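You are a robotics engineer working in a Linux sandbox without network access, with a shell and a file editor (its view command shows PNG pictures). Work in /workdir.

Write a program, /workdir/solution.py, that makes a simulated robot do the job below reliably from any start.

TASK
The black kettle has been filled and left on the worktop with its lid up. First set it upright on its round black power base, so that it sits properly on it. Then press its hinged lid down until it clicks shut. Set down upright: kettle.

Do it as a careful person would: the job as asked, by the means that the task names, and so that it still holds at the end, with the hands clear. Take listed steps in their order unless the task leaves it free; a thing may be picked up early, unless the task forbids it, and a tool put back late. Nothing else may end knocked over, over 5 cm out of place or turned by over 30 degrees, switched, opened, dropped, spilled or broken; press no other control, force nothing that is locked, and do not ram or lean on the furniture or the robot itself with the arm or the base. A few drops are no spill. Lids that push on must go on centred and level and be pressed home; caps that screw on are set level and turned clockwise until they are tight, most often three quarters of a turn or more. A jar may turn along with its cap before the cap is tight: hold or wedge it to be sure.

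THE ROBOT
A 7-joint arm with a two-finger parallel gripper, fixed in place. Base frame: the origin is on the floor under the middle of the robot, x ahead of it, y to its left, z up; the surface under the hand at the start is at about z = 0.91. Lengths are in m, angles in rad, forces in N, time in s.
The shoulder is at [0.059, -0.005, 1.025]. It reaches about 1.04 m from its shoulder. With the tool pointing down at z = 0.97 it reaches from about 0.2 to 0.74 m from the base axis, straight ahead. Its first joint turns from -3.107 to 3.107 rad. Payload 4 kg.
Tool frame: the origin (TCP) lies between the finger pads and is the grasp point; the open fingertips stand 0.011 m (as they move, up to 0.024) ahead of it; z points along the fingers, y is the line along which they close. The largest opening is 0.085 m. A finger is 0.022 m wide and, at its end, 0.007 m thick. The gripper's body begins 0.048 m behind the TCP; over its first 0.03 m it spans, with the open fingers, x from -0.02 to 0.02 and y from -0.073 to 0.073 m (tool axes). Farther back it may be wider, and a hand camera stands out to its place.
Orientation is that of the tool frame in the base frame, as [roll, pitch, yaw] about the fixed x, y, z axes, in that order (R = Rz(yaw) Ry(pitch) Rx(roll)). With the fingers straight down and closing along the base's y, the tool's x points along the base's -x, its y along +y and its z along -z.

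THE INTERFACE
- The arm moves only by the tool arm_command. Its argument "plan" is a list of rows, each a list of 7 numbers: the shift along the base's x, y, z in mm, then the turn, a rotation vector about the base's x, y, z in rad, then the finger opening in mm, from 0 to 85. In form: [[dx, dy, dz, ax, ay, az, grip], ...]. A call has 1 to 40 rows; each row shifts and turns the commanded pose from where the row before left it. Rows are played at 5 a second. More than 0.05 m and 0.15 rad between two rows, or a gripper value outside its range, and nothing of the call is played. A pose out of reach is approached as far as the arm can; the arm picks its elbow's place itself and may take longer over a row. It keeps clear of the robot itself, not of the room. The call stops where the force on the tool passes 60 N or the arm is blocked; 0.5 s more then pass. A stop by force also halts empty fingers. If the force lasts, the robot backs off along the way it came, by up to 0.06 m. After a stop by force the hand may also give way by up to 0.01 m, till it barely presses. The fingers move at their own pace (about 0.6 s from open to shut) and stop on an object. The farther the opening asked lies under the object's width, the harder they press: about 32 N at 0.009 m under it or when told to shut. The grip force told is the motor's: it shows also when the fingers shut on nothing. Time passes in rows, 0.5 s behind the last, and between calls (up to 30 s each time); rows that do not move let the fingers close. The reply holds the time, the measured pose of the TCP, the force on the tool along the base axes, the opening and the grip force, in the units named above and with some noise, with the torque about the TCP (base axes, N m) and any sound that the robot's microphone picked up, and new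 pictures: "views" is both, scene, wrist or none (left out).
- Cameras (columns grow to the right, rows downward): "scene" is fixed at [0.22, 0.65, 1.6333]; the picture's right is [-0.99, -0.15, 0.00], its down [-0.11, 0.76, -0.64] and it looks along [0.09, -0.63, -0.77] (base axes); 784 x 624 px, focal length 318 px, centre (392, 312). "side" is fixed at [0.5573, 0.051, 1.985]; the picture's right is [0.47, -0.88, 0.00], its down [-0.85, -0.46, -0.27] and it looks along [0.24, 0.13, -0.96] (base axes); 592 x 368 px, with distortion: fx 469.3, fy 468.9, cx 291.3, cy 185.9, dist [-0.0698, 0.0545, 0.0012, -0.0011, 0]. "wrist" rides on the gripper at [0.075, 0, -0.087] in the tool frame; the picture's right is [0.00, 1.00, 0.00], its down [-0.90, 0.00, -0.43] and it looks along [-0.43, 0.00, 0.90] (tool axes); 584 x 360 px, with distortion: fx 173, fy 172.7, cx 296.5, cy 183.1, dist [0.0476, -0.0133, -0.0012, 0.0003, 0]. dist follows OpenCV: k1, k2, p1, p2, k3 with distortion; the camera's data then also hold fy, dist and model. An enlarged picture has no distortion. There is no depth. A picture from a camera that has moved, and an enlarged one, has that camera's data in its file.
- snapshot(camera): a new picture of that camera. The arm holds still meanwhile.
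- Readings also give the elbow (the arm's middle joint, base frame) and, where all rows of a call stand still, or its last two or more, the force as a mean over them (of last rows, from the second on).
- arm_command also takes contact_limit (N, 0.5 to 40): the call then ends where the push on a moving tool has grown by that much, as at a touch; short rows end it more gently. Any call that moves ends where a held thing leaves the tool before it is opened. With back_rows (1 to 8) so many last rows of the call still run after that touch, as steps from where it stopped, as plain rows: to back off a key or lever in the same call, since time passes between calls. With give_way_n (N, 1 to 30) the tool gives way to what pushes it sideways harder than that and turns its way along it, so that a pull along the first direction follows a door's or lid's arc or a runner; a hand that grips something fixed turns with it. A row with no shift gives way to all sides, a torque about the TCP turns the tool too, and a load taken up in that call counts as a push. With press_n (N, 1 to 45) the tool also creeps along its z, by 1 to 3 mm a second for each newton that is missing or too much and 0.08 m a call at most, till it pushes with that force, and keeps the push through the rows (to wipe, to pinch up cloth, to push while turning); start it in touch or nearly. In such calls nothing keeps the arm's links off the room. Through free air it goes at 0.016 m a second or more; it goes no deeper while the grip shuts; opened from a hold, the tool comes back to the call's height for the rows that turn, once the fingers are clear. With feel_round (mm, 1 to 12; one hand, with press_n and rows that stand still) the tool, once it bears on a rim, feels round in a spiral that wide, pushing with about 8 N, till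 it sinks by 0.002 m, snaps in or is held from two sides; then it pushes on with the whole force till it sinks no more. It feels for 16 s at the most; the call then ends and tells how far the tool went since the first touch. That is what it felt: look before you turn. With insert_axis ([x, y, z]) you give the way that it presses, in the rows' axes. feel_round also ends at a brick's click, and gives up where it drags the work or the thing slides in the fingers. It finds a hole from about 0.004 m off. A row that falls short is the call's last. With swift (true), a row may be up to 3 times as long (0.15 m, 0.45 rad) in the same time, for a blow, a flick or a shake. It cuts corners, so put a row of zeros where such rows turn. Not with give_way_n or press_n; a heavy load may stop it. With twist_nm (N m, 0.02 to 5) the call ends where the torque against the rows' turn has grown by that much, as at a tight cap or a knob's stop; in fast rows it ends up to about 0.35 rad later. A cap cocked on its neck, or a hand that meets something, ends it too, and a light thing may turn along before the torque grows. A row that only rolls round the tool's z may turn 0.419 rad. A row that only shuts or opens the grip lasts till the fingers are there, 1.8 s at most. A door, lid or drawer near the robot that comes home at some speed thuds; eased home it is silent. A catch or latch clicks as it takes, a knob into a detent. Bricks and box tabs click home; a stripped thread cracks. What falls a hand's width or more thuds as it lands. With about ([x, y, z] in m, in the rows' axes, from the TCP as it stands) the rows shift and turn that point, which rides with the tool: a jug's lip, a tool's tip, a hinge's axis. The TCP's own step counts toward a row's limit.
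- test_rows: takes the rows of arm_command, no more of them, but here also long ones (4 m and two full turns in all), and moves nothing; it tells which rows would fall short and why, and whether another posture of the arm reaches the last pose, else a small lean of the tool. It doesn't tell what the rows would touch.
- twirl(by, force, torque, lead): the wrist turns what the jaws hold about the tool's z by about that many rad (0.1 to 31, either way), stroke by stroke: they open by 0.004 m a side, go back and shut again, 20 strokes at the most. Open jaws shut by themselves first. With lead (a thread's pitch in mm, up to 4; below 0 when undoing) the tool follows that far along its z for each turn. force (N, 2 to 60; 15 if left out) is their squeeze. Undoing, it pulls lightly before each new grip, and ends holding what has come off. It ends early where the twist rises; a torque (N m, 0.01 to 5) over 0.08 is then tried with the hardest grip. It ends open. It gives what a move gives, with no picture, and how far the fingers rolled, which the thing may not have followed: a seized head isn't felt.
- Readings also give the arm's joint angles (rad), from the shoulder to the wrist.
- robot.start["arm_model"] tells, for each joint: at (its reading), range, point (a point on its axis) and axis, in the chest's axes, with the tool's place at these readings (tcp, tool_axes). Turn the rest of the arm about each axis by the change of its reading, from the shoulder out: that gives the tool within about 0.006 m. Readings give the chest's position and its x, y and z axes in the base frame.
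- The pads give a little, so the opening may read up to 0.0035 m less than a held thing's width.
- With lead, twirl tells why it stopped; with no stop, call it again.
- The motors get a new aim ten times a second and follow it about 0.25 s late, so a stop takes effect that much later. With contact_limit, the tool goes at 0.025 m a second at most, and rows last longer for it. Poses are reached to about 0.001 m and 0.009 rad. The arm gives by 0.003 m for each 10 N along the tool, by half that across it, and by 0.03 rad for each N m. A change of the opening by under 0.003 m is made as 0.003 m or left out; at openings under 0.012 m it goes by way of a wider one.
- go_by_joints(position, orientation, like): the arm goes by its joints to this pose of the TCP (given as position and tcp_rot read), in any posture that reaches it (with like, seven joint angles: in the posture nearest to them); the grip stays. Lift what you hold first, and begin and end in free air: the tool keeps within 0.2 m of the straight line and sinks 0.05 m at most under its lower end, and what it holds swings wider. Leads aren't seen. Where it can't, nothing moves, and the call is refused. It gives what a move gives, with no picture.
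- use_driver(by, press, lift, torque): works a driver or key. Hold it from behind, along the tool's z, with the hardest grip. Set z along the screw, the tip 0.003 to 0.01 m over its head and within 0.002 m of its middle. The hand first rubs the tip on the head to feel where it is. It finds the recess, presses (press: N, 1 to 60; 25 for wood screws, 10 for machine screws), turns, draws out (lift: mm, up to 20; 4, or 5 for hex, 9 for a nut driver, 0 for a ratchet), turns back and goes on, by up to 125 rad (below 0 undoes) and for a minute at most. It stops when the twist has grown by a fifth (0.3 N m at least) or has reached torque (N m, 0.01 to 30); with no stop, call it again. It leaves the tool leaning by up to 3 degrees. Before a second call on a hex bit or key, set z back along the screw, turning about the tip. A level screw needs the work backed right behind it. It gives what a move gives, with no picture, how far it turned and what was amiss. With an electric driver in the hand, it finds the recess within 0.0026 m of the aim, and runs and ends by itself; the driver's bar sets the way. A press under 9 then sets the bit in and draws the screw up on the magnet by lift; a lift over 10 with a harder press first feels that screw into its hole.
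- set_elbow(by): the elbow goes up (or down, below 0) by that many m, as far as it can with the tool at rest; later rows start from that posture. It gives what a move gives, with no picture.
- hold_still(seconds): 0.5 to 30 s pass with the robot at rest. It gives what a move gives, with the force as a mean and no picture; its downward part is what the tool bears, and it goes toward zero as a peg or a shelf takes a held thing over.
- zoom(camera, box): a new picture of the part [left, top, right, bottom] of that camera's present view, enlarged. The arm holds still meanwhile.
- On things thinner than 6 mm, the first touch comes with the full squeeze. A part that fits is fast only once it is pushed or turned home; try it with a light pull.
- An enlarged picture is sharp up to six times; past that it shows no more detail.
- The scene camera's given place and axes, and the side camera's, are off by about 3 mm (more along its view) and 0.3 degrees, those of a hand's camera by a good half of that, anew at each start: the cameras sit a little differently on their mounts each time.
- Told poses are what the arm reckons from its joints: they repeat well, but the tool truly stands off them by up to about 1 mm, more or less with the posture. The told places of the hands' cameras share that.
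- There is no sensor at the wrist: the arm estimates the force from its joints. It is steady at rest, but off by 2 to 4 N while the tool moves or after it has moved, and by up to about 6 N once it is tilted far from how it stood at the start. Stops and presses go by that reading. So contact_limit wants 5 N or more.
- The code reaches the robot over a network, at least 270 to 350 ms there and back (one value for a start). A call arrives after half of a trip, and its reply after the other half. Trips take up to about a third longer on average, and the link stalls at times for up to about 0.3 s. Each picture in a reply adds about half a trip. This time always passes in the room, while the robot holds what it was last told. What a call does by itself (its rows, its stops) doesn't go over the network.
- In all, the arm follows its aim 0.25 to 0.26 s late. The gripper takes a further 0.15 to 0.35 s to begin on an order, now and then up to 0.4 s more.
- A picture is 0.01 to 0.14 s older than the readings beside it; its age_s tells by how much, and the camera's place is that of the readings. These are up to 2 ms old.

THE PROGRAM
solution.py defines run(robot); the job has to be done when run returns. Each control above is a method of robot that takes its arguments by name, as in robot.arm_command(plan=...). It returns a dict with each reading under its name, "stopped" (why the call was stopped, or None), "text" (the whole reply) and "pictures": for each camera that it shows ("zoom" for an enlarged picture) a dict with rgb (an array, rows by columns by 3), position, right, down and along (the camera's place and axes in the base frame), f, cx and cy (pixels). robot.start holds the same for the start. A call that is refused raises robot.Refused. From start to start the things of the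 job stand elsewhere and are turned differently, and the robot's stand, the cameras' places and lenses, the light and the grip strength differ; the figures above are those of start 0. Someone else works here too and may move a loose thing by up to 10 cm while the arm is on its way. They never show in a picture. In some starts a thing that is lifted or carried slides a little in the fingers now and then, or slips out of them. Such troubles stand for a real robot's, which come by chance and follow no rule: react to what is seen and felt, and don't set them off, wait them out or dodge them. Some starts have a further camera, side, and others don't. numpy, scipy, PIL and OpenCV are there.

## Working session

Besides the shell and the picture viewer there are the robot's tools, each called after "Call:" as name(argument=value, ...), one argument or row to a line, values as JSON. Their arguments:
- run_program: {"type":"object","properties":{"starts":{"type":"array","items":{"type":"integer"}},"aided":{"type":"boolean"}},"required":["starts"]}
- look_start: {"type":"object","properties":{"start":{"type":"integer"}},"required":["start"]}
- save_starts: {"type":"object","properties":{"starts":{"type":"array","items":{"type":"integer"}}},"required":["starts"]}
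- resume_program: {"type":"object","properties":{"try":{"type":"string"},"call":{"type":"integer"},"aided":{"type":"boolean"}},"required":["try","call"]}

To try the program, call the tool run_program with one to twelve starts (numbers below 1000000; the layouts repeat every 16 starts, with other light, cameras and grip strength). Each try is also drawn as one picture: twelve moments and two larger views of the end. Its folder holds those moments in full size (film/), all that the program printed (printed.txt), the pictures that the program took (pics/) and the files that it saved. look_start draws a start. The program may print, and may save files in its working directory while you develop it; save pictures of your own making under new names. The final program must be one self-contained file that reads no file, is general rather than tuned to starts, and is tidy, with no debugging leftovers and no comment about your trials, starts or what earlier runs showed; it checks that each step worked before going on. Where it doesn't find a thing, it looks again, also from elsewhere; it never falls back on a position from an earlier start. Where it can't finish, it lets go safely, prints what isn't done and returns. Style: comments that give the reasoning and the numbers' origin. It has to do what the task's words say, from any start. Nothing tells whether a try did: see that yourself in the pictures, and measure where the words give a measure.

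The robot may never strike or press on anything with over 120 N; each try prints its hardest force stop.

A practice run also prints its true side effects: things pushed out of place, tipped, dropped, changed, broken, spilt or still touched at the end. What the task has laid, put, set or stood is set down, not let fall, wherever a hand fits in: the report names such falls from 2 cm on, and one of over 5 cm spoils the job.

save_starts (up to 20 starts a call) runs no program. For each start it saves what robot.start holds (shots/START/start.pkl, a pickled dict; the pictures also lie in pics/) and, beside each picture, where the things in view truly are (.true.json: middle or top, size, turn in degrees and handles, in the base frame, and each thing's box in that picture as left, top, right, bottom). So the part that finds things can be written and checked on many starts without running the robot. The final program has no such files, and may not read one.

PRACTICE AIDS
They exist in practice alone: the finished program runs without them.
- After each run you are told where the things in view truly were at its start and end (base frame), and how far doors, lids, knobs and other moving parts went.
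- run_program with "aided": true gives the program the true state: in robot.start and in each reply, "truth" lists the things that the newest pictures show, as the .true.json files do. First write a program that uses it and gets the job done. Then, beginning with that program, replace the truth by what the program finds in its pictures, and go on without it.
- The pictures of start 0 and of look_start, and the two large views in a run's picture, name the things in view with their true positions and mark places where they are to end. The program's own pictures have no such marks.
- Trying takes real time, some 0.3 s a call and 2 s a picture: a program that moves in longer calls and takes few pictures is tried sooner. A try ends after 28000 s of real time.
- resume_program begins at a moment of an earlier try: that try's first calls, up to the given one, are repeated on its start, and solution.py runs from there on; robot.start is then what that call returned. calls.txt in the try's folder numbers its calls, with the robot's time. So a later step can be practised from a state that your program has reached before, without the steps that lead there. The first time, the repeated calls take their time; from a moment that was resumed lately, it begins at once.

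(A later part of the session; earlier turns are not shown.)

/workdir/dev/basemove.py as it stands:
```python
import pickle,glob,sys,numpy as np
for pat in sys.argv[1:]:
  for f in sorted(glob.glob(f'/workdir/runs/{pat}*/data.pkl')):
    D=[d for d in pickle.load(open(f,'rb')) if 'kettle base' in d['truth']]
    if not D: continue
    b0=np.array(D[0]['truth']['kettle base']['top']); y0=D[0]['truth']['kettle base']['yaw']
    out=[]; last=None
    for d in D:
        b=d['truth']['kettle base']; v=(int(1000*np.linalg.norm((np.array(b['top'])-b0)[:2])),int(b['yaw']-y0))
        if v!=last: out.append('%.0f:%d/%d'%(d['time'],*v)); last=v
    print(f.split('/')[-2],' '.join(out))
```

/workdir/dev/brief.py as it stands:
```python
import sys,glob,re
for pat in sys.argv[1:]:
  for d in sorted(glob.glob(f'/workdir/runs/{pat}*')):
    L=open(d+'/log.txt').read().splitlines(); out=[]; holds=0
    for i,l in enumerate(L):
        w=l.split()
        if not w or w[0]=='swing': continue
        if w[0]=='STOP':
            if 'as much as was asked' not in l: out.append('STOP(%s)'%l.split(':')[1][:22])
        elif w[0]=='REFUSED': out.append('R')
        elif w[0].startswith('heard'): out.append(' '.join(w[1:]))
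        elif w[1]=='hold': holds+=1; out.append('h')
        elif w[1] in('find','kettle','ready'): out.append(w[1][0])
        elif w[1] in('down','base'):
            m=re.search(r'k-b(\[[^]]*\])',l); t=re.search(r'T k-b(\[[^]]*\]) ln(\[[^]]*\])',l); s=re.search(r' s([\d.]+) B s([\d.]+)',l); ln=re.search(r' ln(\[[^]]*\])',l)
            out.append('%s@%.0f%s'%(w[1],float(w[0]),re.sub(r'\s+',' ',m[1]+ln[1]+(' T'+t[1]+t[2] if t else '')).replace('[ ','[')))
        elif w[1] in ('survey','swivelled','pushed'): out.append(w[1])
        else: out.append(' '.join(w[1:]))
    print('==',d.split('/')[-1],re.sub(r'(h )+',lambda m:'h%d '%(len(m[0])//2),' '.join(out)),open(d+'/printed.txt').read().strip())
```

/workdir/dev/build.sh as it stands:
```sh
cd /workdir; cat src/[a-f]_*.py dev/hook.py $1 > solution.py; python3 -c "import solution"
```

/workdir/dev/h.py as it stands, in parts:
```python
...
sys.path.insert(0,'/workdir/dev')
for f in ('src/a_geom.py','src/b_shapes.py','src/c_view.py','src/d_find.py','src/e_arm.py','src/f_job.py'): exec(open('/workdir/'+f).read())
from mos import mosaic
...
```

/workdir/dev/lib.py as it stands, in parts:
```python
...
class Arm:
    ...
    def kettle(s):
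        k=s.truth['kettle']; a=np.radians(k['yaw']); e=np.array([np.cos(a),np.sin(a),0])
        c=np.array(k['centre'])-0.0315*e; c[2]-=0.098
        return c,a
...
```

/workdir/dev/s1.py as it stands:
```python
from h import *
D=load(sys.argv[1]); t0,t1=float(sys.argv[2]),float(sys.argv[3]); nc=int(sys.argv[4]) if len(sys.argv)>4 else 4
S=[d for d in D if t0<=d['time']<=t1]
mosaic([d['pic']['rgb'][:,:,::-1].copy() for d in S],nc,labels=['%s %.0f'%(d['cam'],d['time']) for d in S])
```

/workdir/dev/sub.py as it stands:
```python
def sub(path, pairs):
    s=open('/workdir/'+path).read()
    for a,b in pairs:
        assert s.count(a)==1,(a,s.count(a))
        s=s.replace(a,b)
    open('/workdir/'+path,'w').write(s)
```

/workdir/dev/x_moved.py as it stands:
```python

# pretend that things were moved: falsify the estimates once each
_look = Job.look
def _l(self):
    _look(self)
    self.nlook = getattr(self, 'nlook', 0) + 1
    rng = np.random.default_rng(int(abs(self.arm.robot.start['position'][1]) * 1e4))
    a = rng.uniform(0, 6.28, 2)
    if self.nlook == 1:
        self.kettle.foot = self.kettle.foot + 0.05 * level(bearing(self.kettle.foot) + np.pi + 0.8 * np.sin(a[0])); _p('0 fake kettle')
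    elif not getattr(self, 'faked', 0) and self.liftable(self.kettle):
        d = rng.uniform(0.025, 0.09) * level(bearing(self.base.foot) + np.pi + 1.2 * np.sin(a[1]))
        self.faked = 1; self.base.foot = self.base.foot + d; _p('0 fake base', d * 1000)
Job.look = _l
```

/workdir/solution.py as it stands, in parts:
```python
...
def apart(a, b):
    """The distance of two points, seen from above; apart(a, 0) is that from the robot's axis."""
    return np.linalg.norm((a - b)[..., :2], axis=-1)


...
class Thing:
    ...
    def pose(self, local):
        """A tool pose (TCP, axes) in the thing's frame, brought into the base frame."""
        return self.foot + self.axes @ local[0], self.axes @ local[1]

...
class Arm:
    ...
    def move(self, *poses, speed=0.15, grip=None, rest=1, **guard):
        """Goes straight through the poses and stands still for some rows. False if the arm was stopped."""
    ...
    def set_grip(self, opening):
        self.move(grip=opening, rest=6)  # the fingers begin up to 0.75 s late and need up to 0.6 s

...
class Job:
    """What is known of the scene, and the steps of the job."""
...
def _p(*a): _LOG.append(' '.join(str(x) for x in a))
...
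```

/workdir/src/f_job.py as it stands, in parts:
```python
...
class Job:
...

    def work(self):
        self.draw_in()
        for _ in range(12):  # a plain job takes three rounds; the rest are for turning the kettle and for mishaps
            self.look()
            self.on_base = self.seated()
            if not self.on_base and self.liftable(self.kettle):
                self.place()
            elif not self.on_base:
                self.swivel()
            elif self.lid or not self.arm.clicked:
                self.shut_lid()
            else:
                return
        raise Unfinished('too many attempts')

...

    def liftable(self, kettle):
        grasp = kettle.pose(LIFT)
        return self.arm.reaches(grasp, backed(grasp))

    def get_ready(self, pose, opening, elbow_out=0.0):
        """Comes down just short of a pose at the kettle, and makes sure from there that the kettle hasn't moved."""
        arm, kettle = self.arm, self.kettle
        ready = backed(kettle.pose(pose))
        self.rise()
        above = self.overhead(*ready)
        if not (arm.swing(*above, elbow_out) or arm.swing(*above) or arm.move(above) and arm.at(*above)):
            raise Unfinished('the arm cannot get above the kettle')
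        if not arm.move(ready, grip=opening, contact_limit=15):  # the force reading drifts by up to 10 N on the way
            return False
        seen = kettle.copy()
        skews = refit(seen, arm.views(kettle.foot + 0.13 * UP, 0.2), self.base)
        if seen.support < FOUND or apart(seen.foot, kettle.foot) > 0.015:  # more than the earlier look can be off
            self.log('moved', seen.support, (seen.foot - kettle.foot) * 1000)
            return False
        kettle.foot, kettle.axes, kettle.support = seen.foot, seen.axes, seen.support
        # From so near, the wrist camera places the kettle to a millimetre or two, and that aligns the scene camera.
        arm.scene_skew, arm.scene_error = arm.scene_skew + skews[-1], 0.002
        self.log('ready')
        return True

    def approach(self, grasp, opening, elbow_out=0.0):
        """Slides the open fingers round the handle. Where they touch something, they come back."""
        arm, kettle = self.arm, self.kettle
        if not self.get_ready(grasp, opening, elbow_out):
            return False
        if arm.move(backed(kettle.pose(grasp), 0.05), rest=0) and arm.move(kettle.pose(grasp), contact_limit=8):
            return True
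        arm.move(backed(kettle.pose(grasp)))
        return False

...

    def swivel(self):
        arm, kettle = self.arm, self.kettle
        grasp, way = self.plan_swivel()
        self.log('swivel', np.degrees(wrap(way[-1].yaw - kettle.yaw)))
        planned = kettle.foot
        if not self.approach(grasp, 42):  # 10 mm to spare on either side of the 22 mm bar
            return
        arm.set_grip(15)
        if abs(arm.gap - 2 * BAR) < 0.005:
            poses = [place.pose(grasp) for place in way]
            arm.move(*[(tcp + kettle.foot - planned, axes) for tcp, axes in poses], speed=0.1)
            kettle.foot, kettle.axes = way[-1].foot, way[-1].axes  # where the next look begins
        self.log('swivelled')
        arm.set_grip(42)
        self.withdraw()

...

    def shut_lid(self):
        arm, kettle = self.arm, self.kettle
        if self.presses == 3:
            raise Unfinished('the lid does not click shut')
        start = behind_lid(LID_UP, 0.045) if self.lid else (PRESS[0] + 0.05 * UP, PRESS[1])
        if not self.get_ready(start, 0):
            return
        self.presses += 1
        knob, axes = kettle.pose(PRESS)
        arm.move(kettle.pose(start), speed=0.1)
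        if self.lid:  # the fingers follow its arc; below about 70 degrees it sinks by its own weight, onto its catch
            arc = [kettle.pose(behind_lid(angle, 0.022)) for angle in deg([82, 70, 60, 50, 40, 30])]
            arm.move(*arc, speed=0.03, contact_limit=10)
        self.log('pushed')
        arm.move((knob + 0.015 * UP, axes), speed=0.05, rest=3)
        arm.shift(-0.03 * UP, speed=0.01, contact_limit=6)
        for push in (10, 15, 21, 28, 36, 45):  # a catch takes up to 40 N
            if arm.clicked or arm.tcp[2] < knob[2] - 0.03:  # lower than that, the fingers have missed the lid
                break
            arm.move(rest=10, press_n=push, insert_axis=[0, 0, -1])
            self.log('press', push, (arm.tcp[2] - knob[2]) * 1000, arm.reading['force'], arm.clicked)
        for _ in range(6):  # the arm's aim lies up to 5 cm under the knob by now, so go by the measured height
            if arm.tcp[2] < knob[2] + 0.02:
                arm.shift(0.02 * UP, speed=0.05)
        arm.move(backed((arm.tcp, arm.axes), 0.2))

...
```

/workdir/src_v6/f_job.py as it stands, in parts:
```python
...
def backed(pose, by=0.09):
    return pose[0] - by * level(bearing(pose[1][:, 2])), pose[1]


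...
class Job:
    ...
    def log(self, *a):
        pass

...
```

Call:
run_program(
  starts=[129,118,121,124,125,119],
)

```text
start 129: the program ran to its end; ended at 261 s after 108 calls; force stops 0; side effects: none; picture: runs/050_start129/film.png
truly, at the start (base frame, m): kettle middle [0.626, 0.214, 1.008], turned -106.0 degrees; kettle base top [0.791, -0.218, 0.928], turned 138.0 degrees; kettle lid middle [0.62, 0.193, 1.166], turned to 81.9 degrees (shut 0.0, open 82.0); kettle switch middle [0.526, 0.216, 0.932], turned to -0.0 degrees (shut 0.0, open 14.0); hob power key middle [0.296, -0.063, 0.916], slid to -0.0 (shut 0.0, open 0.002); hob minus key middle [0.268, -0.091, 0.916], slid to -0.0 (shut 0.0, open 0.002); dryer water tank middle [0.601, 0.095, 0.762], slid to 0.0 (shut 0.0, open 0.26); hob plus key middle [0.24, -0.12, 0.916], slid to -0.0 (shut 0.0, open 0.002); pan lid middle [0.368, -0.269, 1.021], turned -135.0 degrees; toaster browning dial middle [0.857, 0.084, 0.948], turned to 100.0 degrees (shut 0.0, open 250.0); pan lid middle [0.573, -0.325, 1.031], turned -135.0 degrees; dryer dial middle [0.301, -0.043, 0.762], turned to 0.0 degrees (shut 0.0, open 300.0); saucepan middle [0.351, -0.322, 0.967], turned -107.0 degrees; hob one zone key middle [0.197, -0.162, 0.916], slid to -0.0 (shut 0.0, open 0.002); stew pan middle [0.573, -0.325, 0.964], turned -135.0 degrees
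truly, at the end (base frame, m): kettle middle [0.781, -0.193, 1.024], turned 109.0 degrees; kettle base top [0.791, -0.218, 0.927], turned 138.0 degrees; kettle lid middle [0.789, -0.22, 1.125], turned to -0.0 degrees (shut 0.0, open 82.0); pan lid middle [0.368, -0.269, 1.021], turned -135.0 degrees; pan lid middle [0.573, -0.325, 1.031], turned -135.0 degrees; hob power key middle [0.296, -0.063, 0.916], slid to -0.0 (shut 0.0, open 0.002)
truly, parts that move: kettle lid turns from 0 (shut) to 82 (open) degrees: 81.9 at the start, -0 to 82 on the way, -0 at the end; kettle switch turns from 0 (shut) to 14 (open) degrees: -0 at the start, -0 to -0 on the way, 0 at the end; hob power key slides from 0 (shut) to 2 (open) mm: -0 at the start, -0 to -0 on the way, -0 at the end; hob minus key slides from 0 (shut) to 2 (open) mm: -0 at the start, -0 to -0 on the way, -0 at the end; dryer water tank slides from 0 (shut) to 260 (open) mm: 0 at the start, 0 to 0 on the way, 0 at the end; hob plus key slides from 0 (shut) to 2 (open) mm: -0 at the start, -0 to -0 on the way, -0 at the end; toaster browning dial turns from 0 (shut) to 250 (open) degrees: 100 at the start, 100 to 100 on the way, 100 at the end; dryer dial turns from 0 (shut) to 300 (open) degrees: 0 at the start, 0 to 0 on the way, 0 at the end
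Done: the kettle sits on its base, and its lid has clicked shut.

start 118: the program ran to its end; ended at 255 s after 108 calls; force stops 0; side effects: none; picture: runs/050_start118/film.png
truly, at the start (base frame, m): kettle middle [0.738, 0.204, 1.008], turned -92.0 degrees; kettle base top [0.9, -0.153, 0.927], turned 21.0 degrees; kettle lid middle [0.737, 0.182, 1.166], turned to 81.9 degrees (shut 0.0, open 82.0); kettle switch middle [0.64, 0.184, 0.932], turned to -0.0 degrees (shut 0.0, open 14.0); hob power key middle [0.367, -0.063, 0.916], slid to -0.0 (shut 0.0, open 0.002); hob minus key middle [0.339, -0.091, 0.916], slid to -0.0 (shut 0.0, open 0.002); hob plus key middle [0.31, -0.12, 0.916], slid to -0.0 (shut 0.0, open 0.002); pan lid middle [0.438, -0.269, 1.021], turned -135.0 degrees; hob one zone key middle [0.268, -0.162, 0.916], slid to -0.0 (shut 0.0, open 0.002); dryer dial middle [0.371, -0.043, 0.762], turned to 0.0 degrees (shut 0.0, open 300.0); saucepan middle [0.422, -0.322, 0.967], turned -107.0 degrees; dryer water tank middle [0.671, 0.095, 0.762], slid to 0.0 (shut 0.0, open 0.26); hob two zone key middle [0.24, -0.19, 0.916], slid to -0.0 (shut 0.0, open 0.002); pan lid middle [0.643, -0.325, 1.031], turned -135.0 degrees
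truly, at the end (base frame, m): kettle middle [0.885, -0.128, 1.024], turned 112.0 degrees; kettle base top [0.9, -0.153, 0.927], turned 21.0 degrees; kettle lid middle [0.895, -0.154, 1.125], turned to -0.0 degrees (shut 0.0, open 82.0)
truly, parts that move: kettle lid turns from 0 (shut) to 82 (open) degrees: 81.9 at the start, -0 to 81.9 on the way, -0 at the end; kettle switch turns from 0 (shut) to 14 (open) degrees: -0 at the start, -0 to 0.1 on the way, 0 at the end; hob power key slides from 0 (shut) to 2 (open) mm: -0 at the start, -0 to -0 on the way, -0 at the end; hob minus key slides from 0 (shut) to 2 (open) mm: -0 at the start, -0 to -0 on the way, -0 at the end; hob plus key slides from 0 (shut) to 2 (open) mm: -0 at the start, -0 to -0 on the way, -0 at the end; hob one zone key slides from 0 (shut) to 2 (open) mm: -0 at the start, -0 to -0 on the way, -0 at the end; dryer dial turns from 0 (shut) to 300 (open) degrees: 0 at the start, 0 to 0 on the way, 0 at the end; dryer water tank slides from 0 (shut) to 260 (open) mm: 0 at the start, 0 to 0 on the way, 0 at the end
Done: the kettle sits on its base, and its lid has clicked shut.

start 121: the program ran to its end; ended at 305 s after 123 calls; force stops 0; side effects: none; picture: runs/050_start121/film.png
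truly, at the start (base frame, m): kettle middle [0.615, 0.059, 1.008], turned -59.0 degrees; kettle base top [0.845, -0.165, 0.927], turned -50.0 degrees; kettle lid middle [0.627, 0.04, 1.166], turned to 81.9 degrees (shut 0.0, open 82.0); hob power key middle [0.332, -0.098, 0.916], slid to -0.0 (shut 0.0, open 0.002); hob minus key middle [0.303, -0.127, 0.916], slid to -0.0 (shut 0.0, open 0.002); kettle switch middle [0.545, -0.012, 0.932], turned to -0.0 degrees (shut 0.0, open 14.0); hob plus key middle [0.275, -0.155, 0.916], slid to -0.0 (shut 0.0, open 0.002); hob one zone key middle [0.233, -0.197, 0.916], slid to -0.0 (shut 0.0, open 0.002); pan lid middle [0.403, -0.304, 1.021], turned -135.0 degrees; hob two zone key middle [0.204, -0.226, 0.916], slid to -0.0 (shut 0.0, open 0.002); saucepan middle [0.387, -0.357, 0.967], turned -107.0 degrees; hob three zone key middle [0.176, -0.254, 0.916], slid to -0.0 (shut 0.0, open 0.002); hob four zone key middle [0.148, -0.282, 0.916], slid to -0.0 (shut 0.0, open 0.002); pan lid middle [0.608, -0.361, 1.031], turned -135.0 degrees
truly, at the end (base frame, m): kettle middle [0.838, -0.131, 1.024], turned 95.0 degrees; kettle base top [0.845, -0.165, 0.927], turned -50.0 degrees; kettle lid middle [0.84, -0.159, 1.125], turned to -0.0 degrees (shut 0.0, open 82.0)
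truly, parts that move: kettle lid turns from 0 (shut) to 82 (open) degrees: 81.9 at the start, -0 to 82 on the way, -0 at the end; hob power key slides from 0 (shut) to 2 (open) mm: -0 at the start, -0 to -0 on the way, -0 at the end; hob minus key slides from 0 (shut) to 2 (open) mm: -0 at the start, -0 to -0 on the way, -0 at the end; kettle switch turns from 0 (shut) to 14 (open) degrees: -0 at the start, -0 to -0 on the way, 0 at the end; hob plus key slides from 0 (shut) to 2 (open) mm: -0 at the start, -0 to -0 on the way, -0 at the end; hob one zone key slides from 0 (shut) to 2 (open) mm: -0 at the start, -0 to -0 on the way, -0 at the end; hob two zone key slides from 0 (shut) to 2 (open) mm: -0 at the start, -0 to -0 on the way, -0 at the end; hob three zone key slides from 0 (shut) to 2 (open) mm: -0 at the start, -0 to -0 on the way, -0 at the end
Done: the kettle sits on its base, and its lid has clicked shut.

start 124: the program ran to its end; ended at 248 s after 104 calls; force stops 0; side effects: none; picture: runs/050_start124/film.png
truly, at the start (base frame, m): kettle middle [0.636, 0.203, 1.008], turned -51.0 degrees; kettle base top [0.769, -0.042, 0.927], turned -97.0 degrees; kettle lid middle [0.65, 0.187, 1.166], turned to 81.9 degrees (shut 0.0, open 82.0); kettle switch middle [0.576, 0.124, 0.932], turned to -0.0 degrees (shut 0.0, open 14.0); hob power key middle [0.332, -0.028, 0.916], slid to -0.0 (shut 0.0, open 0.002); hob minus key middle [0.303, -0.056, 0.916], slid to -0.0 (shut 0.0, open 0.002); hob plus key middle [0.275, -0.084, 0.916], slid to -0.0 (shut 0.0, open 0.002); pan lid middle [0.403, -0.233, 1.021], turned -135.0 degrees; kettle base middle [0.769, -0.042, 0.921], turned -97.0 degrees; hob one zone key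 middle [0.233, -0.127, 0.916], slid to -0.0 (shut 0.0, open 0.002); saucepan middle [0.387, -0.287, 0.967], turned -107.0 degrees; pan lid middle [0.608, -0.29, 1.031], turned -135.0 degrees; hob two zone key middle [0.204, -0.155, 0.916], slid to -0.0 (shut 0.0, open 0.002); stew pan middle [0.608, -0.29, 0.964], turned -135.0 degrees; toaster browning dial middle [0.892, 0.119, 0.948], turned to 100.0 degrees (shut 0.0, open 250.0)
truly, at the end (base frame, m): kettle middle [0.767, -0.015, 1.024], turned 101.0 degrees; kettle base top [0.769, -0.042, 0.927], turned -97.0 degrees; kettle lid middle [0.772, -0.042, 1.125], turned to -0.0 degrees (shut 0.0, open 82.0); hob power key middle [0.332, -0.028, 0.916], slid to -0.0 (shut 0.0, open 0.002); hob minus key middle [0.303, -0.056, 0.916], slid to -0.0 (shut 0.0, open 0.002); pan lid middle [0.403, -0.233, 1.021], turned -135.0 degrees
truly, parts that move: kettle lid turns from 0 (shut) to 82 (open) degrees: 81.9 at the start, -0 to 82 on the way, -0 at the end; kettle switch turns from 0 (shut) to 14 (open) degrees: -0 at the start, -0 to -0 on the way, 0 at the end; hob power key slides from 0 (shut) to 2 (open) mm: -0 at the start, -0 to -0 on the way, -0 at the end; hob minus key slides from 0 (shut) to 2 (open) mm: -0 at the start, -0 to -0 on the way, -0 at the end; hob plus key slides from 0 (shut) to 2 (open) mm: -0 at the start, -0 to -0 on the way, -0 at the end; hob one zone key slides from 0 (shut) to 2 (open) mm: -0 at the start, -0 to -0 on the way, -0 at the end; hob two zone key slides from 0 (shut) to 2 (open) mm: -0 at the start, -0 to -0 on the way, -0 at the end; toaster browning dial turns from 0 (shut) to 250 (open) degrees: 100 at the start, 100 to 100 on the way, 100 at the end
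Done: the kettle sits on its base, and its lid has clicked shut.

start 125: the program ran to its end; ended at 220 s after 105 calls; force stops 0; side effects: none; picture: runs/050_start125/film.png
truly, at the start (base frame, m): kettle middle [0.68, 0.1, 1.008], turned 157.0 degrees; kettle base top [0.887, -0.221, 0.927], turned 52.0 degrees; kettle lid middle [0.659, 0.108, 1.166], turned to 81.9 degrees (shut 0.0, open 82.0); hob power key middle [0.367, -0.063, 0.916], slid to -0.0 (shut 0.0, open 0.002); hob minus key middle [0.339, -0.091, 0.916], slid to -0.0 (shut 0.0, open 0.002); hob plus key middle [0.31, -0.12, 0.916], slid to -0.0 (shut 0.0, open 0.002); hob one zone key middle [0.268, -0.162, 0.916], slid to -0.0 (shut 0.0, open 0.002); pan lid middle [0.438, -0.269, 1.021], turned -135.0 degrees; hob two zone key middle [0.24, -0.19, 0.916], slid to -0.0 (shut 0.0, open 0.002); hob three zone key middle [0.211, -0.218, 0.916], slid to -0.0 (shut 0.0, open 0.002); saucepan middle [0.422, -0.322, 0.967], turned -107.0 degrees; dryer dial middle [0.371, -0.043, 0.762], turned to 0.0 degrees (shut 0.0, open 300.0); hob four zone key middle [0.183, -0.247, 0.916], slid to -0.0 (shut 0.0, open 0.002); kettle switch middle [0.695, 0.198, 0.932], turned to -0.0 degrees (shut 0.0, open 14.0); pan lid middle [0.643, -0.325, 1.031], turned -135.0 degrees
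truly, at the end (base frame, m): kettle middle [0.895, -0.199, 1.024], turned 94.0 degrees; kettle base top [0.893, -0.233, 0.927], turned 64.0 degrees; kettle lid middle [0.897, -0.227, 1.125], turned to -0.0 degrees (shut 0.0, open 82.0); pan lid middle [0.643, -0.325, 1.031], turned -135.0 degrees; pan lid middle [0.438, -0.269, 1.021], turned -135.0 degrees
truly, parts that move: kettle lid turns from 0 (shut) to 82 (open) degrees: 81.9 at the start, -0 to 82 on the way, -0 at the end; hob power key slides from 0 (shut) to 2 (open) mm: -0 at the start, -0 to -0 on the way, -0 at the end; hob minus key slides from 0 (shut) to 2 (open) mm: -0 at the start, -0 to -0 on the way, -0 at the end; hob plus key slides from 0 (shut) to 2 (open) mm: -0 at the start, -0 to -0 on the way, -0 at the end; hob one zone key slides from 0 (shut) to 2 (open) mm: -0 at the start, -0 to -0 on the way, -0 at the end; hob two zone key slides from 0 (shut) to 2 (open) mm: -0 at the start, -0 to -0 on the way, -0 at the end; hob three zone key slides from 0 (shut) to 2 (open) mm: -0 at the start, -0 to -0 on the way, -0 at the end; dryer dial turns from 0 (shut) to 300 (open) degrees: 0 at the start, 0 to 0 on the way, 0 at the end
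Done: the kettle sits on its base, and its lid has clicked shut.

start 119: the program ran to its end; ended at 250 s after 106 calls; force stops 0; side effects: none; picture: runs/050_start119/film.png
truly, at the start (base frame, m): kettle middle [0.634, 0.078, 1.008], turned -169.0 degrees; kettle base top [0.893, -0.135, 0.927], turned 144.0 degrees; kettle lid middle [0.613, 0.074, 1.166], turned to 81.9 degrees (shut 0.0, open 82.0); hob power key middle [0.332, -0.028, 0.916], slid to -0.0 (shut 0.0, open 0.002); hob minus key middle [0.303, -0.056, 0.916], slid to -0.0 (shut 0.0, open 0.002); hob plus key middle [0.275, -0.084, 0.916], slid to -0.0 (shut 0.0, open 0.002); pan lid middle [0.403, -0.233, 1.021], turned -135.0 degrees; hob one zone key middle [0.233, -0.127, 0.916], slid to -0.0 (shut 0.0, open 0.002); hob two zone key middle [0.204, -0.155, 0.916], slid to -0.0 (shut 0.0, open 0.002); saucepan middle [0.387, -0.287, 0.967], turned -107.0 degrees; kettle switch middle [0.593, 0.169, 0.932], turned to -0.0 degrees (shut 0.0, open 14.0); hob three zone key middle [0.176, -0.183, 0.916], slid to -0.0 (shut 0.0, open 0.002); hob four zone key middle [0.148, -0.211, 0.916], slid to -0.0 (shut 0.0, open 0.002); pan lid middle [0.608, -0.29, 1.031], turned -135.0 degrees; stew pan middle [0.608, -0.29, 0.964], turned -135.0 degrees
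truly, at the end (base frame, m): kettle middle [0.883, -0.102, 1.024], turned 115.0 degrees; kettle base top [0.893, -0.135, 0.927], turned 144.0 degrees; kettle lid middle [0.894, -0.128, 1.125], turned to -0.0 degrees (shut 0.0, open 82.0); toaster browning dial middle [0.892, 0.119, 0.948], turned to 100.0 degrees (shut 0.0, open 250.0)
truly, parts that move: kettle lid turns from 0 (shut) to 82 (open) degrees: 81.9 at the start, -0 to 81.9 on the way, -0 at the end; hob power key slides from 0 (shut) to 2 (open) mm: -0 at the start, -0 to -0 on the way, -0 at the end; hob minus key slides from 0 (shut) to 2 (open) mm: -0 at the start, -0 to -0 on the way, -0 at the end; hob plus key slides from 0 (shut) to 2 (open) mm: -0 at the start, -0 to -0 on the way, -0 at the end; hob one zone key slides from 0 (shut) to 2 (open) mm: -0 at the start, -0 to -0 on the way, -0 at the end; hob two zone key slides from 0 (shut) to 2 (open) mm: -0 at the start, -0 to -0 on the way, -0 at the end; kettle switch turns from 0 (shut) to 14 (open) degrees: -0 at the start, -0 to -0 on the way, 0 at the end; hob three zone key slides from 0 (shut) to 2 (open) mm: -0 at the start, -0 to -0 on the way, -0 at the end
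Done: the kettle sits on its base, and its lid has clicked shut.
```

```bash
cd /workdir; python3 dev/brief.py 050
```

```text
== 050_start118 survey f k base@24[-160 389 0][-0. -0.] swivel -94.83 r swivelled f k base@79[-178 403 0][0. 0.] route [-156.0, 114.0, 115.0] [-59.0, 0.0, 115.0] 0.0 r h12 down@162[-1 -2 14][0.3 0. ] f k base@189[-4 0 15][-0.7 0.3] r pushed press 10.0 0.89 [0.1, -1.0, 9.7] 0.0 click 228.2 press 15.0 -1.61 [1.7, -1.7, 14.6] 1.0 f k base@253[-5 0 14][-1.4 -0.2] Done: the kettle sits on its base, and its lid has clicked shut.
== 050_start119 survey f k base@23[-226 218 0][0. 0.] swivel -28.52 r swivelled f k base@72[-229 225 0][-0. 0.] route [-176.0, 81.0, 111.0] [-58.0, -12.0, 111.0] 0.0 r h12 down@155[1 -2 18][1.2 0.3] f k base@180[-3 2 16][-0.1 -0.5] r pushed press 10.0 -0.85 [5.7, 0.0, 10.2] 0.0 press 15.0 -1.45 [6.0, -0.2, 14.5] 0.0 click 222.6 press 21.0 -4.35 [7.5, -1.3, 20.7] 1.0 f k base@248[3 2 17][1.1 1.6] Done: the kettle sits on its base, and its lid has clicked shut.
== 050_start121 survey f k base@23[-250 253 0][-0. -0.] swivel -76.14 r swivelled f k base@87[-265 244 0][0. -0.] swivel -54.12 r swivelled f k base@137[-269 260 0][-0. -0.] route [-154.0, 117.0, 94.0] [-59.0, 0.0, 94.0] 0.0 r h11 down@220[-2 -3 9][0.8 -0.1] f k base@244[-5 5 12][-0.6 0.3] r pushed press 10.0 5.09 [4.1, 2.1, 9.9] 0.0 click 280.2 press 15.0 2.19 [4.6, 2.1, 14.4] 1.0 f k base@302[-4 3 12][0. -0.1] Done: the kettle sits on its base, and its lid has clicked shut.
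== 050_start124 survey f k base@24[-154 273 0][0. -0.] swivel -106.34 r swivelled f k base@77[-183 274 0][0. -0.] route [-13.0, 205.0, 101.0] [-22.0, 55.0, 101.0] 0.0 r h13 down@167[0 -2 20][0.4 -0.2] f k base@192[1 0 19][-0.3 -0.7] r pushed click 224.8 press 10.0 -5.0 [-2.6, -0.2, 10.1] 1.0 f k base@245[2 1 16][-1.3 -0.8] Done: the kettle sits on its base, and its lid has clicked shut.
== 050_start125 survey f k base@24[-177 307 0][-0. -0.] route [-123.0, 169.0, 116.0] [-35.0, 48.0, 116.0] [5.0, 23.0, 116.0] 1.0 r h19 STOP( the arm was blocked; ) h3 down@132[6 2 15][0.6 1.3] f k base@156[0 5 17][0.2 -0.2] r pushed press 10.0 1.4 [2.9, 0.3, 9.3] 0.0 click 195.3 press 15.0 -1.4 [2.8, -0.8, 14.8] 1.0 f k base@218[2 4 15][0.3 -0. ] Done: the kettle sits on its base, and its lid has clicked shut.
== 050_start129 survey f k base@26[-155 463 0][-0. -0.] swivel -65.7 r swivelled f k base@78[-177 484 0][0. 0.] route [-52.0, 203.0, 109.0] [-14.0, 58.0, 109.0] 0.0 r h14 down@171[-1 -3 19][0.8 -0.3] f k base@197[-2 -1 18][-0.2 0.3] r pushed press 10.0 -1.43 [-0.3, -3.9, 9.3] 0.0 click 234.5 press 15.0 -4.33 [1.8, -5.4, 14.7] 1.0 f k base@258[-1 -3 16][-0.3 -0.1] Done: the kettle sits on its base, and its lid has clicked shut.
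```

```bash
cd /workdir && cat > /tmp/e.py <<'EOF'
exec(open('dev/sub.py').read())
sub('src/f_job.py',[("contact_limit=15):  # the force reading drifts by up to 10 N on the way","contact_limit=15):  # moving and tilting put the reading off by 4 + 6 N"),
("""        if arm.move(backed(kettle.pose(grasp), 0.05), rest=0) and arm.move(kettle.pose(grasp), contact_limit=8):
""","""        # 8 N is twice the reading's error in motion, and about what it takes to slide the kettle.
        if arm.move(backed(kettle.pose(grasp), 0.05), rest=0) and arm.move(kettle.pose(grasp), contact_limit=8):
"""),
("""    def swivel(self):
""","""    def swivel(self):
        \"\"\"Pinches the bar, which a gap of its own width confirms, and drags the kettle round by it.\"\"\"
"""),
("""    def shut_lid(self):
""","""    def shut_lid(self):
        \"\"\"Tips the lid over if it is up, and presses its knob straight down until it clicks.\"\"\"
"""),
("""    def work(self):
""","""    def work(self):
        \"\"\"Looks and does the next open step, until the kettle is seen seated and its lid down after a click.\"\"\"
"""),
("""    def liftable(self, kettle):
""","""    def liftable(self, kettle):
        \"\"\"Whether the arm can reach the lifting grip on a kettle that stands so, and leave it again.\"\"\"
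"""),
])
EOF
python3 /tmp/e.py; cat > dev/final.sh <<'EOF'
cd /workdir; cat src/[a-f]_*.py | grep -v '^ *self\.log(' > solution.py; python3 -c "import solution"; awk 'length>120{print "long: "FNR}' solution.py; python3 -m pyflakes solution.py 2>&1 | head; wc -l solution.py
EOF
sh dev/final.sh; grep -n -i -E "\blog\b|open\(|pickle|truth|trial|start [0-9]|debug" solution.py | cut -c1-140; sed -n '/^# The job. Grips/,$p' solution.py | sed -n 1,60p
```

```text
python3.13: No module named pyflakes
1135 solution.py
206:        self.shades = np.log(cv2.GaussianBlur(self.rgb.astype(np.float32), (0, 0), 0.9) + 10)
# The job. Grips are tool poses in the kettle's frame, and openings are in mm.
# ----------------------------------------------------------------------------------------------------------------------

# The filled kettle weighs 14.5 N and so twists its handle with 1.8 N m, too much for the pads' friction. The hand
# therefore comes from the side that has no switch and rolls until the bar lies slantwise between the pads, bearing
# on an upper edge of one and a lower edge of the other. Wedged so, the bar holds the jaws about 44 mm apart.
GRIP_POINT = np.array([0.1255, 0, 0.10])  # the middle of the handle's straight part
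BAR_LEAN = deg(1.4)  # by so much that part leans towards the body
LIFT = (GRIP_POINT + 0.003 * aim(deg(-90), deg(30))[:, 2], aim(deg(-90), deg(30), deg(-35)))
LIFT_ENTRY = (LIFT[0], aim(deg(-90), deg(30), deg(-15)))  # rolled less, the bar passes freely between the fingers
ENTRY_GAP, LOOSE_GAP, LIFT_GAP = 47, 49, 39  # no wider than needed, as the inner finger passes close to the body

# The shut fingertips (24 mm ahead of the TCP) have their lower edge (11 mm down) on the knob of the lid, which rests
# 3 mm ajar. The hand points only slightly down, as there is no room for it upright under the cupboards.
PRESS_AXES = aim(deg(-90), deg(25))
PRESS = (np.array([-0.013, -0.006, 0.228]) + PRESS_AXES @ (0.011, 0, -0.024), PRESS_AXES)

CARRY = RIM + 0.015  # the foot's height on the way: it clears the rim even after a slide, and cannot fall far
SWEEP = RIM + 0.004  # lower than a 6 mm cord on the rim, so that the foot pushes that cord off the seat
FAR = 0.86  # with the base farther out than this, the kettle takes about all the torque that the shoulder has


class Unfinished(Exception):
    """The job cannot go on; the text says why."""


def behind_lid(angle, off):
    """The shut fingertips this far behind the lid when it is open by this angle: 8 cm up it, and beside its knob."""
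    axes = aim(deg(-90), deg(20))
    return HINGE + turn([0, angle, 0]) @ (-0.08, 0.025, off) - 0.024 * axes[:, 2], axes


def upright(place, yaw, height):
    """A planned place of the kettle, with its foot this high above the worktop."""
    return Thing([], np.r_[place[:2], TOP + height], turn(yaw * UP))


def leg(start, end, step=0.02):
    """Upright places from one to another, at the latter's height. The handle never swings round the far side."""
    def from_outward(kettle):
        return (kettle.yaw - bearing(kettle.foot)) % (2 * np.pi)

    spin = from_outward(end) - from_outward(start) + bearing(end.foot) - bearing(start.foot)
    count = int(max(apart(start.foot, end.foot), 0.15 * abs(spin)) / step) + 1  # the hand is 0.15 off the axis
    return [upright(start.foot + s * (end.foot - start.foot), start.yaw + s * spin, end.foot[2] - TOP)
            for s in np.arange(1, count + 1) / count]


class Job:
    """What is known of the scene, and the steps of the job."""

    def __init__(self, robot):
        self.arm = Arm(robot)
        self.kettle = self.base = self.worktop = self.cord = self.kettle_views = None
        self.lid = LID_UP  # the lid's angle, as last seen
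        self.hold = None  # while the kettle is held: the tool's pose in its frame
        self.base_place = None  # where the base was when the route was planned
        self.base_gone = False  # whether it has left that place since
        self.sweeping = True  # whether a cord on the seat is to be pushed off
        self.on_base = False
```

```bash
cd /workdir && cp solution.py final_v1.py && cat dev/x_moved.py > dev/x_trouble.py && cat >> dev/x_trouble.py <<'EOF'

_ch = Job.check_hold
def _c2(self):
    self.nch = getattr(self, 'nch', 0) + 1
    if getattr(self, 'nlook', 0) >= 3 and not getattr(self, 'dropped', 0) and self.nch > 6 and apart(self.kettle.foot, self.base.foot) > 0.2:
        self.dropped = 1; _p('0 fake slip'); self.arm.set_grip(60); self.arm.set_grip(39)
    return _ch(self)
Job.check_hold = _c2
EOF
sh dev/build.sh dev/x_trouble.py
```

```text
(no output)
```

Call:
run_program(
  starts=[40,43],
  aided=true,
)

```text
start 40: the program ran to its end; ended at 476 s after 196 calls; force stops 0; side effects: none; picture: runs/051_start40/film.png
truly, at the start (base frame, m): kettle middle [0.785, 0.226, 1.008], turned 105.0 degrees; kettle base top [0.856, -0.115, 0.927], turned -169.0 degrees; kettle lid middle [0.779, 0.246, 1.166], turned to 81.9 degrees (shut 0.0, open 82.0); hob power key middle [0.402, -0.098, 0.916], slid to -0.0 (shut 0.0, open 0.002); hob minus key middle [0.374, -0.127, 0.916], slid to -0.0 (shut 0.0, open 0.002); hob plus key middle [0.346, -0.155, 0.916], slid to -0.0 (shut 0.0, open 0.002); hob one zone key middle [0.303, -0.197, 0.916], slid to -0.0 (shut 0.0, open 0.002); pan lid middle [0.474, -0.304, 1.021], turned -135.0 degrees; dryer dial middle [0.407, -0.079, 0.762], turned to 0.0 degrees (shut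 0.0, open 300.0); dryer water tank middle [0.707, 0.06, 0.762], slid to 0.0 (shut 0.0, open 0.26); hob two zone key middle [0.275, -0.226, 0.916], slid to -0.0 (shut 0.0, open 0.002); saucepan middle [0.457, -0.357, 0.967], turned -107.0 degrees
truly, at the end (base frame, m): kettle middle [0.849, -0.129, 1.024], turned 105.0 degrees; kettle base top [0.854, -0.156, 0.927], turned -169.0 degrees; kettle lid middle [0.855, -0.157, 1.125], turned to -0.0 degrees (shut 0.0, open 82.0); hob power key middle [0.402, -0.098, 0.916], slid to -0.0 (shut 0.0, open 0.002)
truly, parts that move: kettle lid turns from 0 (shut) to 82 (open) degrees: 81.9 at the start, -0 to 81.9 on the way, -0 at the end; hob power key slides from 0 (shut) to 2 (open) mm: -0 at the start, -0 to -0 on the way, -0 at the end; hob minus key slides from 0 (shut) to 2 (open) mm: -0 at the start, -0 to -0 on the way, -0 at the end; hob plus key slides from 0 (shut) to 2 (open) mm: -0 at the start, -0 to -0 on the way, -0 at the end; hob one zone key slides from 0 (shut) to 2 (open) mm: -0 at the start, -0 to -0 on the way, -0 at the end; dryer dial turns from 0 (shut) to 300 (open) degrees: 0 at the start, 0 to 0 on the way, 0 at the end; dryer water tank slides from 0 (shut) to 260 (open) mm: 0 at the start, 0 to 0 on the way, 0 at the end; hob two zone key slides from 0 (shut) to 2 (open) mm: -0 at the start, -0 to -0 on the way, -0 at the end
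Done: the kettle sits on its base, and its lid has clicked shut.

start 43: the program ran to its end; ended at 379 s after 152 calls; force stops 0; side effects: none; picture: runs/051_start43/film.png
truly, at the start (base frame, m): kettle middle [0.672, 0.208, 1.008], turned -167.0 degrees; kettle base top [0.824, -0.093, 0.927], turned -1.0 degrees; kettle lid middle [0.651, 0.202, 1.166], turned to 81.9 degrees (shut 0.0, open 82.0); hob power key middle [0.367, -0.063, 0.916], slid to -0.0 (shut 0.0, open 0.002); hob minus key middle [0.339, -0.091, 0.916], slid to -0.0 (shut 0.0, open 0.002); kettle switch middle [0.627, 0.296, 0.932], turned to -0.0 degrees (shut 0.0, open 14.0); hob plus key middle [0.31, -0.12, 0.916], slid to -0.0 (shut 0.0, open 0.002); pan lid middle [0.438, -0.269, 1.021], turned -135.0 degrees; hob one zone key middle [0.268, -0.162, 0.916], slid to -0.0 (shut 0.0, open 0.002); dryer dial middle [0.371, -0.043, 0.762], turned to 0.0 degrees (shut 0.0, open 300.0); dryer water tank middle [0.671, 0.095, 0.762], slid to 0.0 (shut 0.0, open 0.26); saucepan middle [0.422, -0.322, 0.967], turned -107.0 degrees; hob two zone key middle [0.24, -0.19, 0.916], slid to -0.0 (shut 0.0, open 0.002); kettle base middle [0.824, -0.093, 0.921], turned -1.0 degrees
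truly, at the end (base frame, m): kettle middle [0.811, -0.068, 1.024], turned 113.0 degrees; kettle base top [0.825, -0.093, 0.927], turned -2.0 degrees; kettle lid middle [0.821, -0.094, 1.125], turned to -0.0 degrees (shut 0.0, open 82.0); hob minus key middle [0.339, -0.091, 0.916], slid to -0.0 (shut 0.0, open 0.002)
truly, parts that move: kettle lid turns from 0 (shut) to 82 (open) degrees: 81.9 at the start, -0 to 81.9 on the way, -0 at the end; hob power key slides from 0 (shut) to 2 (open) mm: -0 at the start, -0 to -0 on the way, -0 at the end; hob minus key slides from 0 (shut) to 2 (open) mm: -0 at the start, -0 to -0 on the way, -0 at the end; kettle switch turns from 0 (shut) to 14 (open) degrees: -0 at the start, -0 to -0 on the way, 0 at the end; hob plus key slides from 0 (shut) to 2 (open) mm: -0 at the start, -0 to -0 on the way, -0 at the end; hob one zone key slides from 0 (shut) to 2 (open) mm: -0 at the start, -0 to -0 on the way, -0 at the end; dryer dial turns from 0 (shut) to 300 (open) degrees: 0 at the start, 0 to 0 on the way, 0 at the end; dryer water tank slides from 0 (shut) to 260 (open) mm: 0 at the start, 0 to 0 on the way, 0 at the end
Done: the kettle sits on its base, and its lid has clicked shut.
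```

```bash
cd /workdir && python3 dev/brief.py 051
```

```text
== 051_start40 survey f k base@23[-60 309 0][0. -0.] T[-63 311 0][-0. 0.1] fake kettle route [-165.0, 128.0, 117.0] [-47.0, 36.0, 117.0] 0.0 moved 0.08 [6.61, -3.44, 0.0] f k base@62[-60 309 0][0. -0.] T[-63 311 0][-0. 0.1] fake base [-41.4 6. 0. ] route [28.0, 208.0, 107.0] [8.0, 59.0, 107.0] 0.0 r h1 down@104[-18 306 2][0.2 0.3] T[-61 309 0][0.1 0.1] f k base@122[-61 308 0][-0. -0.] T[-62 308 0][-0. -0.] route [-165.0, 128.0, 122.0] [-47.0, 36.0, 122.0] 0.0 r h5 fake slip lost K [722 -15 947] y121 ln[0.1 0. ] s0.66 B s0.57 k-b[-142 105 37] | eK[ -4 -15 37] ey7.4 eB[ 8 -4] T k-b[-130 115 0] ln[-0.1 0.3] by-169 lid3 | F[-1 2 1] g38.9/0 down@187[-142 105 37][0.1 0. ] T[-130 115 0][-0.1 0.3] f k base@210[-130 114 0][-0. -0.] T[-130 114 0][0.1 -0.1] route [-7.0, 209.0, 132.0] [-2.0, 59.0, 132.0] [3.0, 23.0, 132.0] 1.0 r h9 down@288[-132 117 22][1.1 0.3] T[-137 145 6][2.7 -3.7] STOP( the held thing left t) f k base@315[-137 150 0][-0. -0.] T[-138 149 0][-0.1 0.1] route [-133.0, 162.0, 104.0] [-38.0, 46.0, 104.0] 0.0 r h8 down@382[-2 -2 24][1.1 -0.3] T[6 -7 20][2.5 1. ] f k base@412[0 -1 18][-0.8 -1.1] T[3 -3 16][-0. 0.1] r pushed press 10.0 -2.91 [1.2, 1.7, 10.0] 0.0 click 451.1 press 15.0 -5.51 [3.1, 0.6, 14.8] 1.0 f k base@474[1 -2 15][-0.7 -0.5] T[3 -3 16][-0. 0.1] Done: the kettle sits on its base, and its lid has clicked shut.
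== 051_start43 survey f k base@24[-120 310 0][-0. -0.] T[-121 308 0][-0.1 0. ] fake kettle route [-168.0, 125.0, 118.0] [-48.0, 35.0, 118.0] 0.0 moved 0.15 [2.42, -6.4, -0.0] f k base@64[-119 310 0][-0. -0.] T[-121 308 0][-0.1 0. ] fake base [-11.8 38. 0. ] route [-174.0, 117.0, 116.0] [-49.0, 33.0, 116.0] 0.0 r h3 down@124[-107 270 0][0.7 -0.2] T[-121 306 0][0.7 0.1] f k base@149[-120 308 0][-0. -0.] T[-121 307 0][-0.1 -0.1] route [-168.0, 124.0, 118.0] [-48.0, 35.0, 118.0] 0.0 r h3 fake slip lost K [665 68 949] y133 ln[ 0.1 -0.2] s0.61 B s0.47 k-b[-159 162 39] | eK[ -2 -19 39] ey7.1 eB[ 0 -1] T k-b[-157 180 0] ln[-0. 0.1] by-1 lid3 | F[3 2 0] g39.3/0 down@207[-159 162 39][0.1 -0.2] T[-157 180 0][-0. 0.1] f k base@229[-157 180 0][-0. -0.] T[-157 180 0][-0. 0.1] route [-168.0, 124.0, 118.0] [-48.0, 35.0, 118.0] 0.0 r h9 down@295[-1 -2 19][0.4 -0.1] T[-2 -6 18][1.8 0.4] f k base@322[-4 0 19][-0.4 -0.1] T[-1 -4 16][-0.2 0.1] r pushed click 353.4 press 10.0 -4.86 [3.0, 1.0, 9.3] 1.0 f k base@376[-1 -4 16][1.4 0.4] T[-1 -4 16][-0.2 0.1] Done: the kettle sits on its base, and its lid has clicked shut.
```

```bash
cd /workdir && sed -E 's/ +/ /g; s/\[ /[/g; s/ q\[.*//; s/ eK[^T]*T k-b/ T/' runs/051_start40/log.txt | grep -v swing | awk '$1>205 && $1<290' | cut -c1-150; cd dev; python3 basemove.py 051_start40; python3 s1.py 051_start40 208 210.5 4; cp ../m.png ../m1.png; python3 s1.py 051_start40 240 285 5
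```

```text
209.5 base K [729 -4 910] y114 ln[-0. -0.] s0.44 B s0.59 k-b[-130 114 0] | T[-130 114 0] ln[0.1 -0.1] by-169 lid3 | F[-1 1 2] g48.7/0
209.5 route [-7.0, 209.0, 132.0] [-2.0, 59.0, 132.0] [3.0, 23.0, 132.0] 1.0
232.2 ready K [730 -1 910] y114 ln[0. -0.] s0.55 B s0.59 k-b[-129 117 0] | T[-130 114 0] ln[0.1 -0.1] by-169 lid3 | F[0 1 2] g48.7/0
246.8 hold K [725 -3 955] y112 ln[-0.5 -0.9] s0.62 B s0.53 k-b[-138 115 45] | T[-134 110 39] ln[0.2 -0.7] by-169 lid3 n23 | F[1 1 -12] g46.1/16
250.2 hold K [769 31 948] y119 ln[-0.3 -0.7] s0.55 B s0.64 k-b[-94 150 38] | T[-90 143 31] ln[0.4 -0.2] by-169 lid3 n37 | F[0 2 -13] g46.1/17
254.4 hold K [818 67 947] y126 ln[-0.2 0. ] s0.51 B s0.72 k-b[-45 186 37] | T[-38 180 32] ln[1.2 0.7] by-169 lid3 n40 | F[-1 2 -13] g46.4/18
257.9 hold K [852 92 947] y133 ln[-0.3 -0.2] s0.63 B s0.60 k-b[-10 210 37] | T[-5 204 32] ln[1.1 0.5] by-169 lid3 n45 | F[0 2 -12] g46.4/18
261.9 hold K [852 73 938] y132 ln[-0.2 -0.2] s0.59 B s0.67 k-b[-10 191 28] | T[-3 184 22] ln[1.6 0.5] by-169 lid3 n40 | F[-1 1 -12] g46.4/18
265.2 hold K [854 54 938] y132 ln[-0.1 -0.2] s0.52 B s0.71 k-b[-9 173 28] | T[-2 167 22] ln[1.6 0.6] by-169 lid3 n34 | F[-1 2 -13] g46.4/18
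268.2 hold K [865 47 939] y137 ln[-0.4 1.1] s0.45 B s0.68 k-b[2 167 29] | T[12 163 22] ln[1.8 2.8] by-170 lid3 n32 | F[1 3 -12] g46.7/18
271.2 hold K [867 29 936] y139 ln[-0.2 1.2] s0.42 B s0.26 k-b[4 149 26] | T[16 164 18] ln[2. 3.4] by-169 lid3 n32 | F[1 4 -12] g47.6/19
274.4 hold K [869 11 938] y139 ln[0.1 1.3] s0.40 B s0.16 k-b[6 131 28] | T[15 164 19] ln[2.3 3.3] by-169 lid3 n33 | F[1 4 -12] g48.1/20
287.7 down K [731 -3 932] y113 ln[1.1 0.3] s0.40 B s0.16 k-b[-132 117 22] | T[-137 145 6] ln[2.7 -3.7] by-169 lid3 | F[0 1 -10] g46.1/18
051_start40 13:0/0 268:2/-1 271:19/0 274:40/0 310:41/0
```

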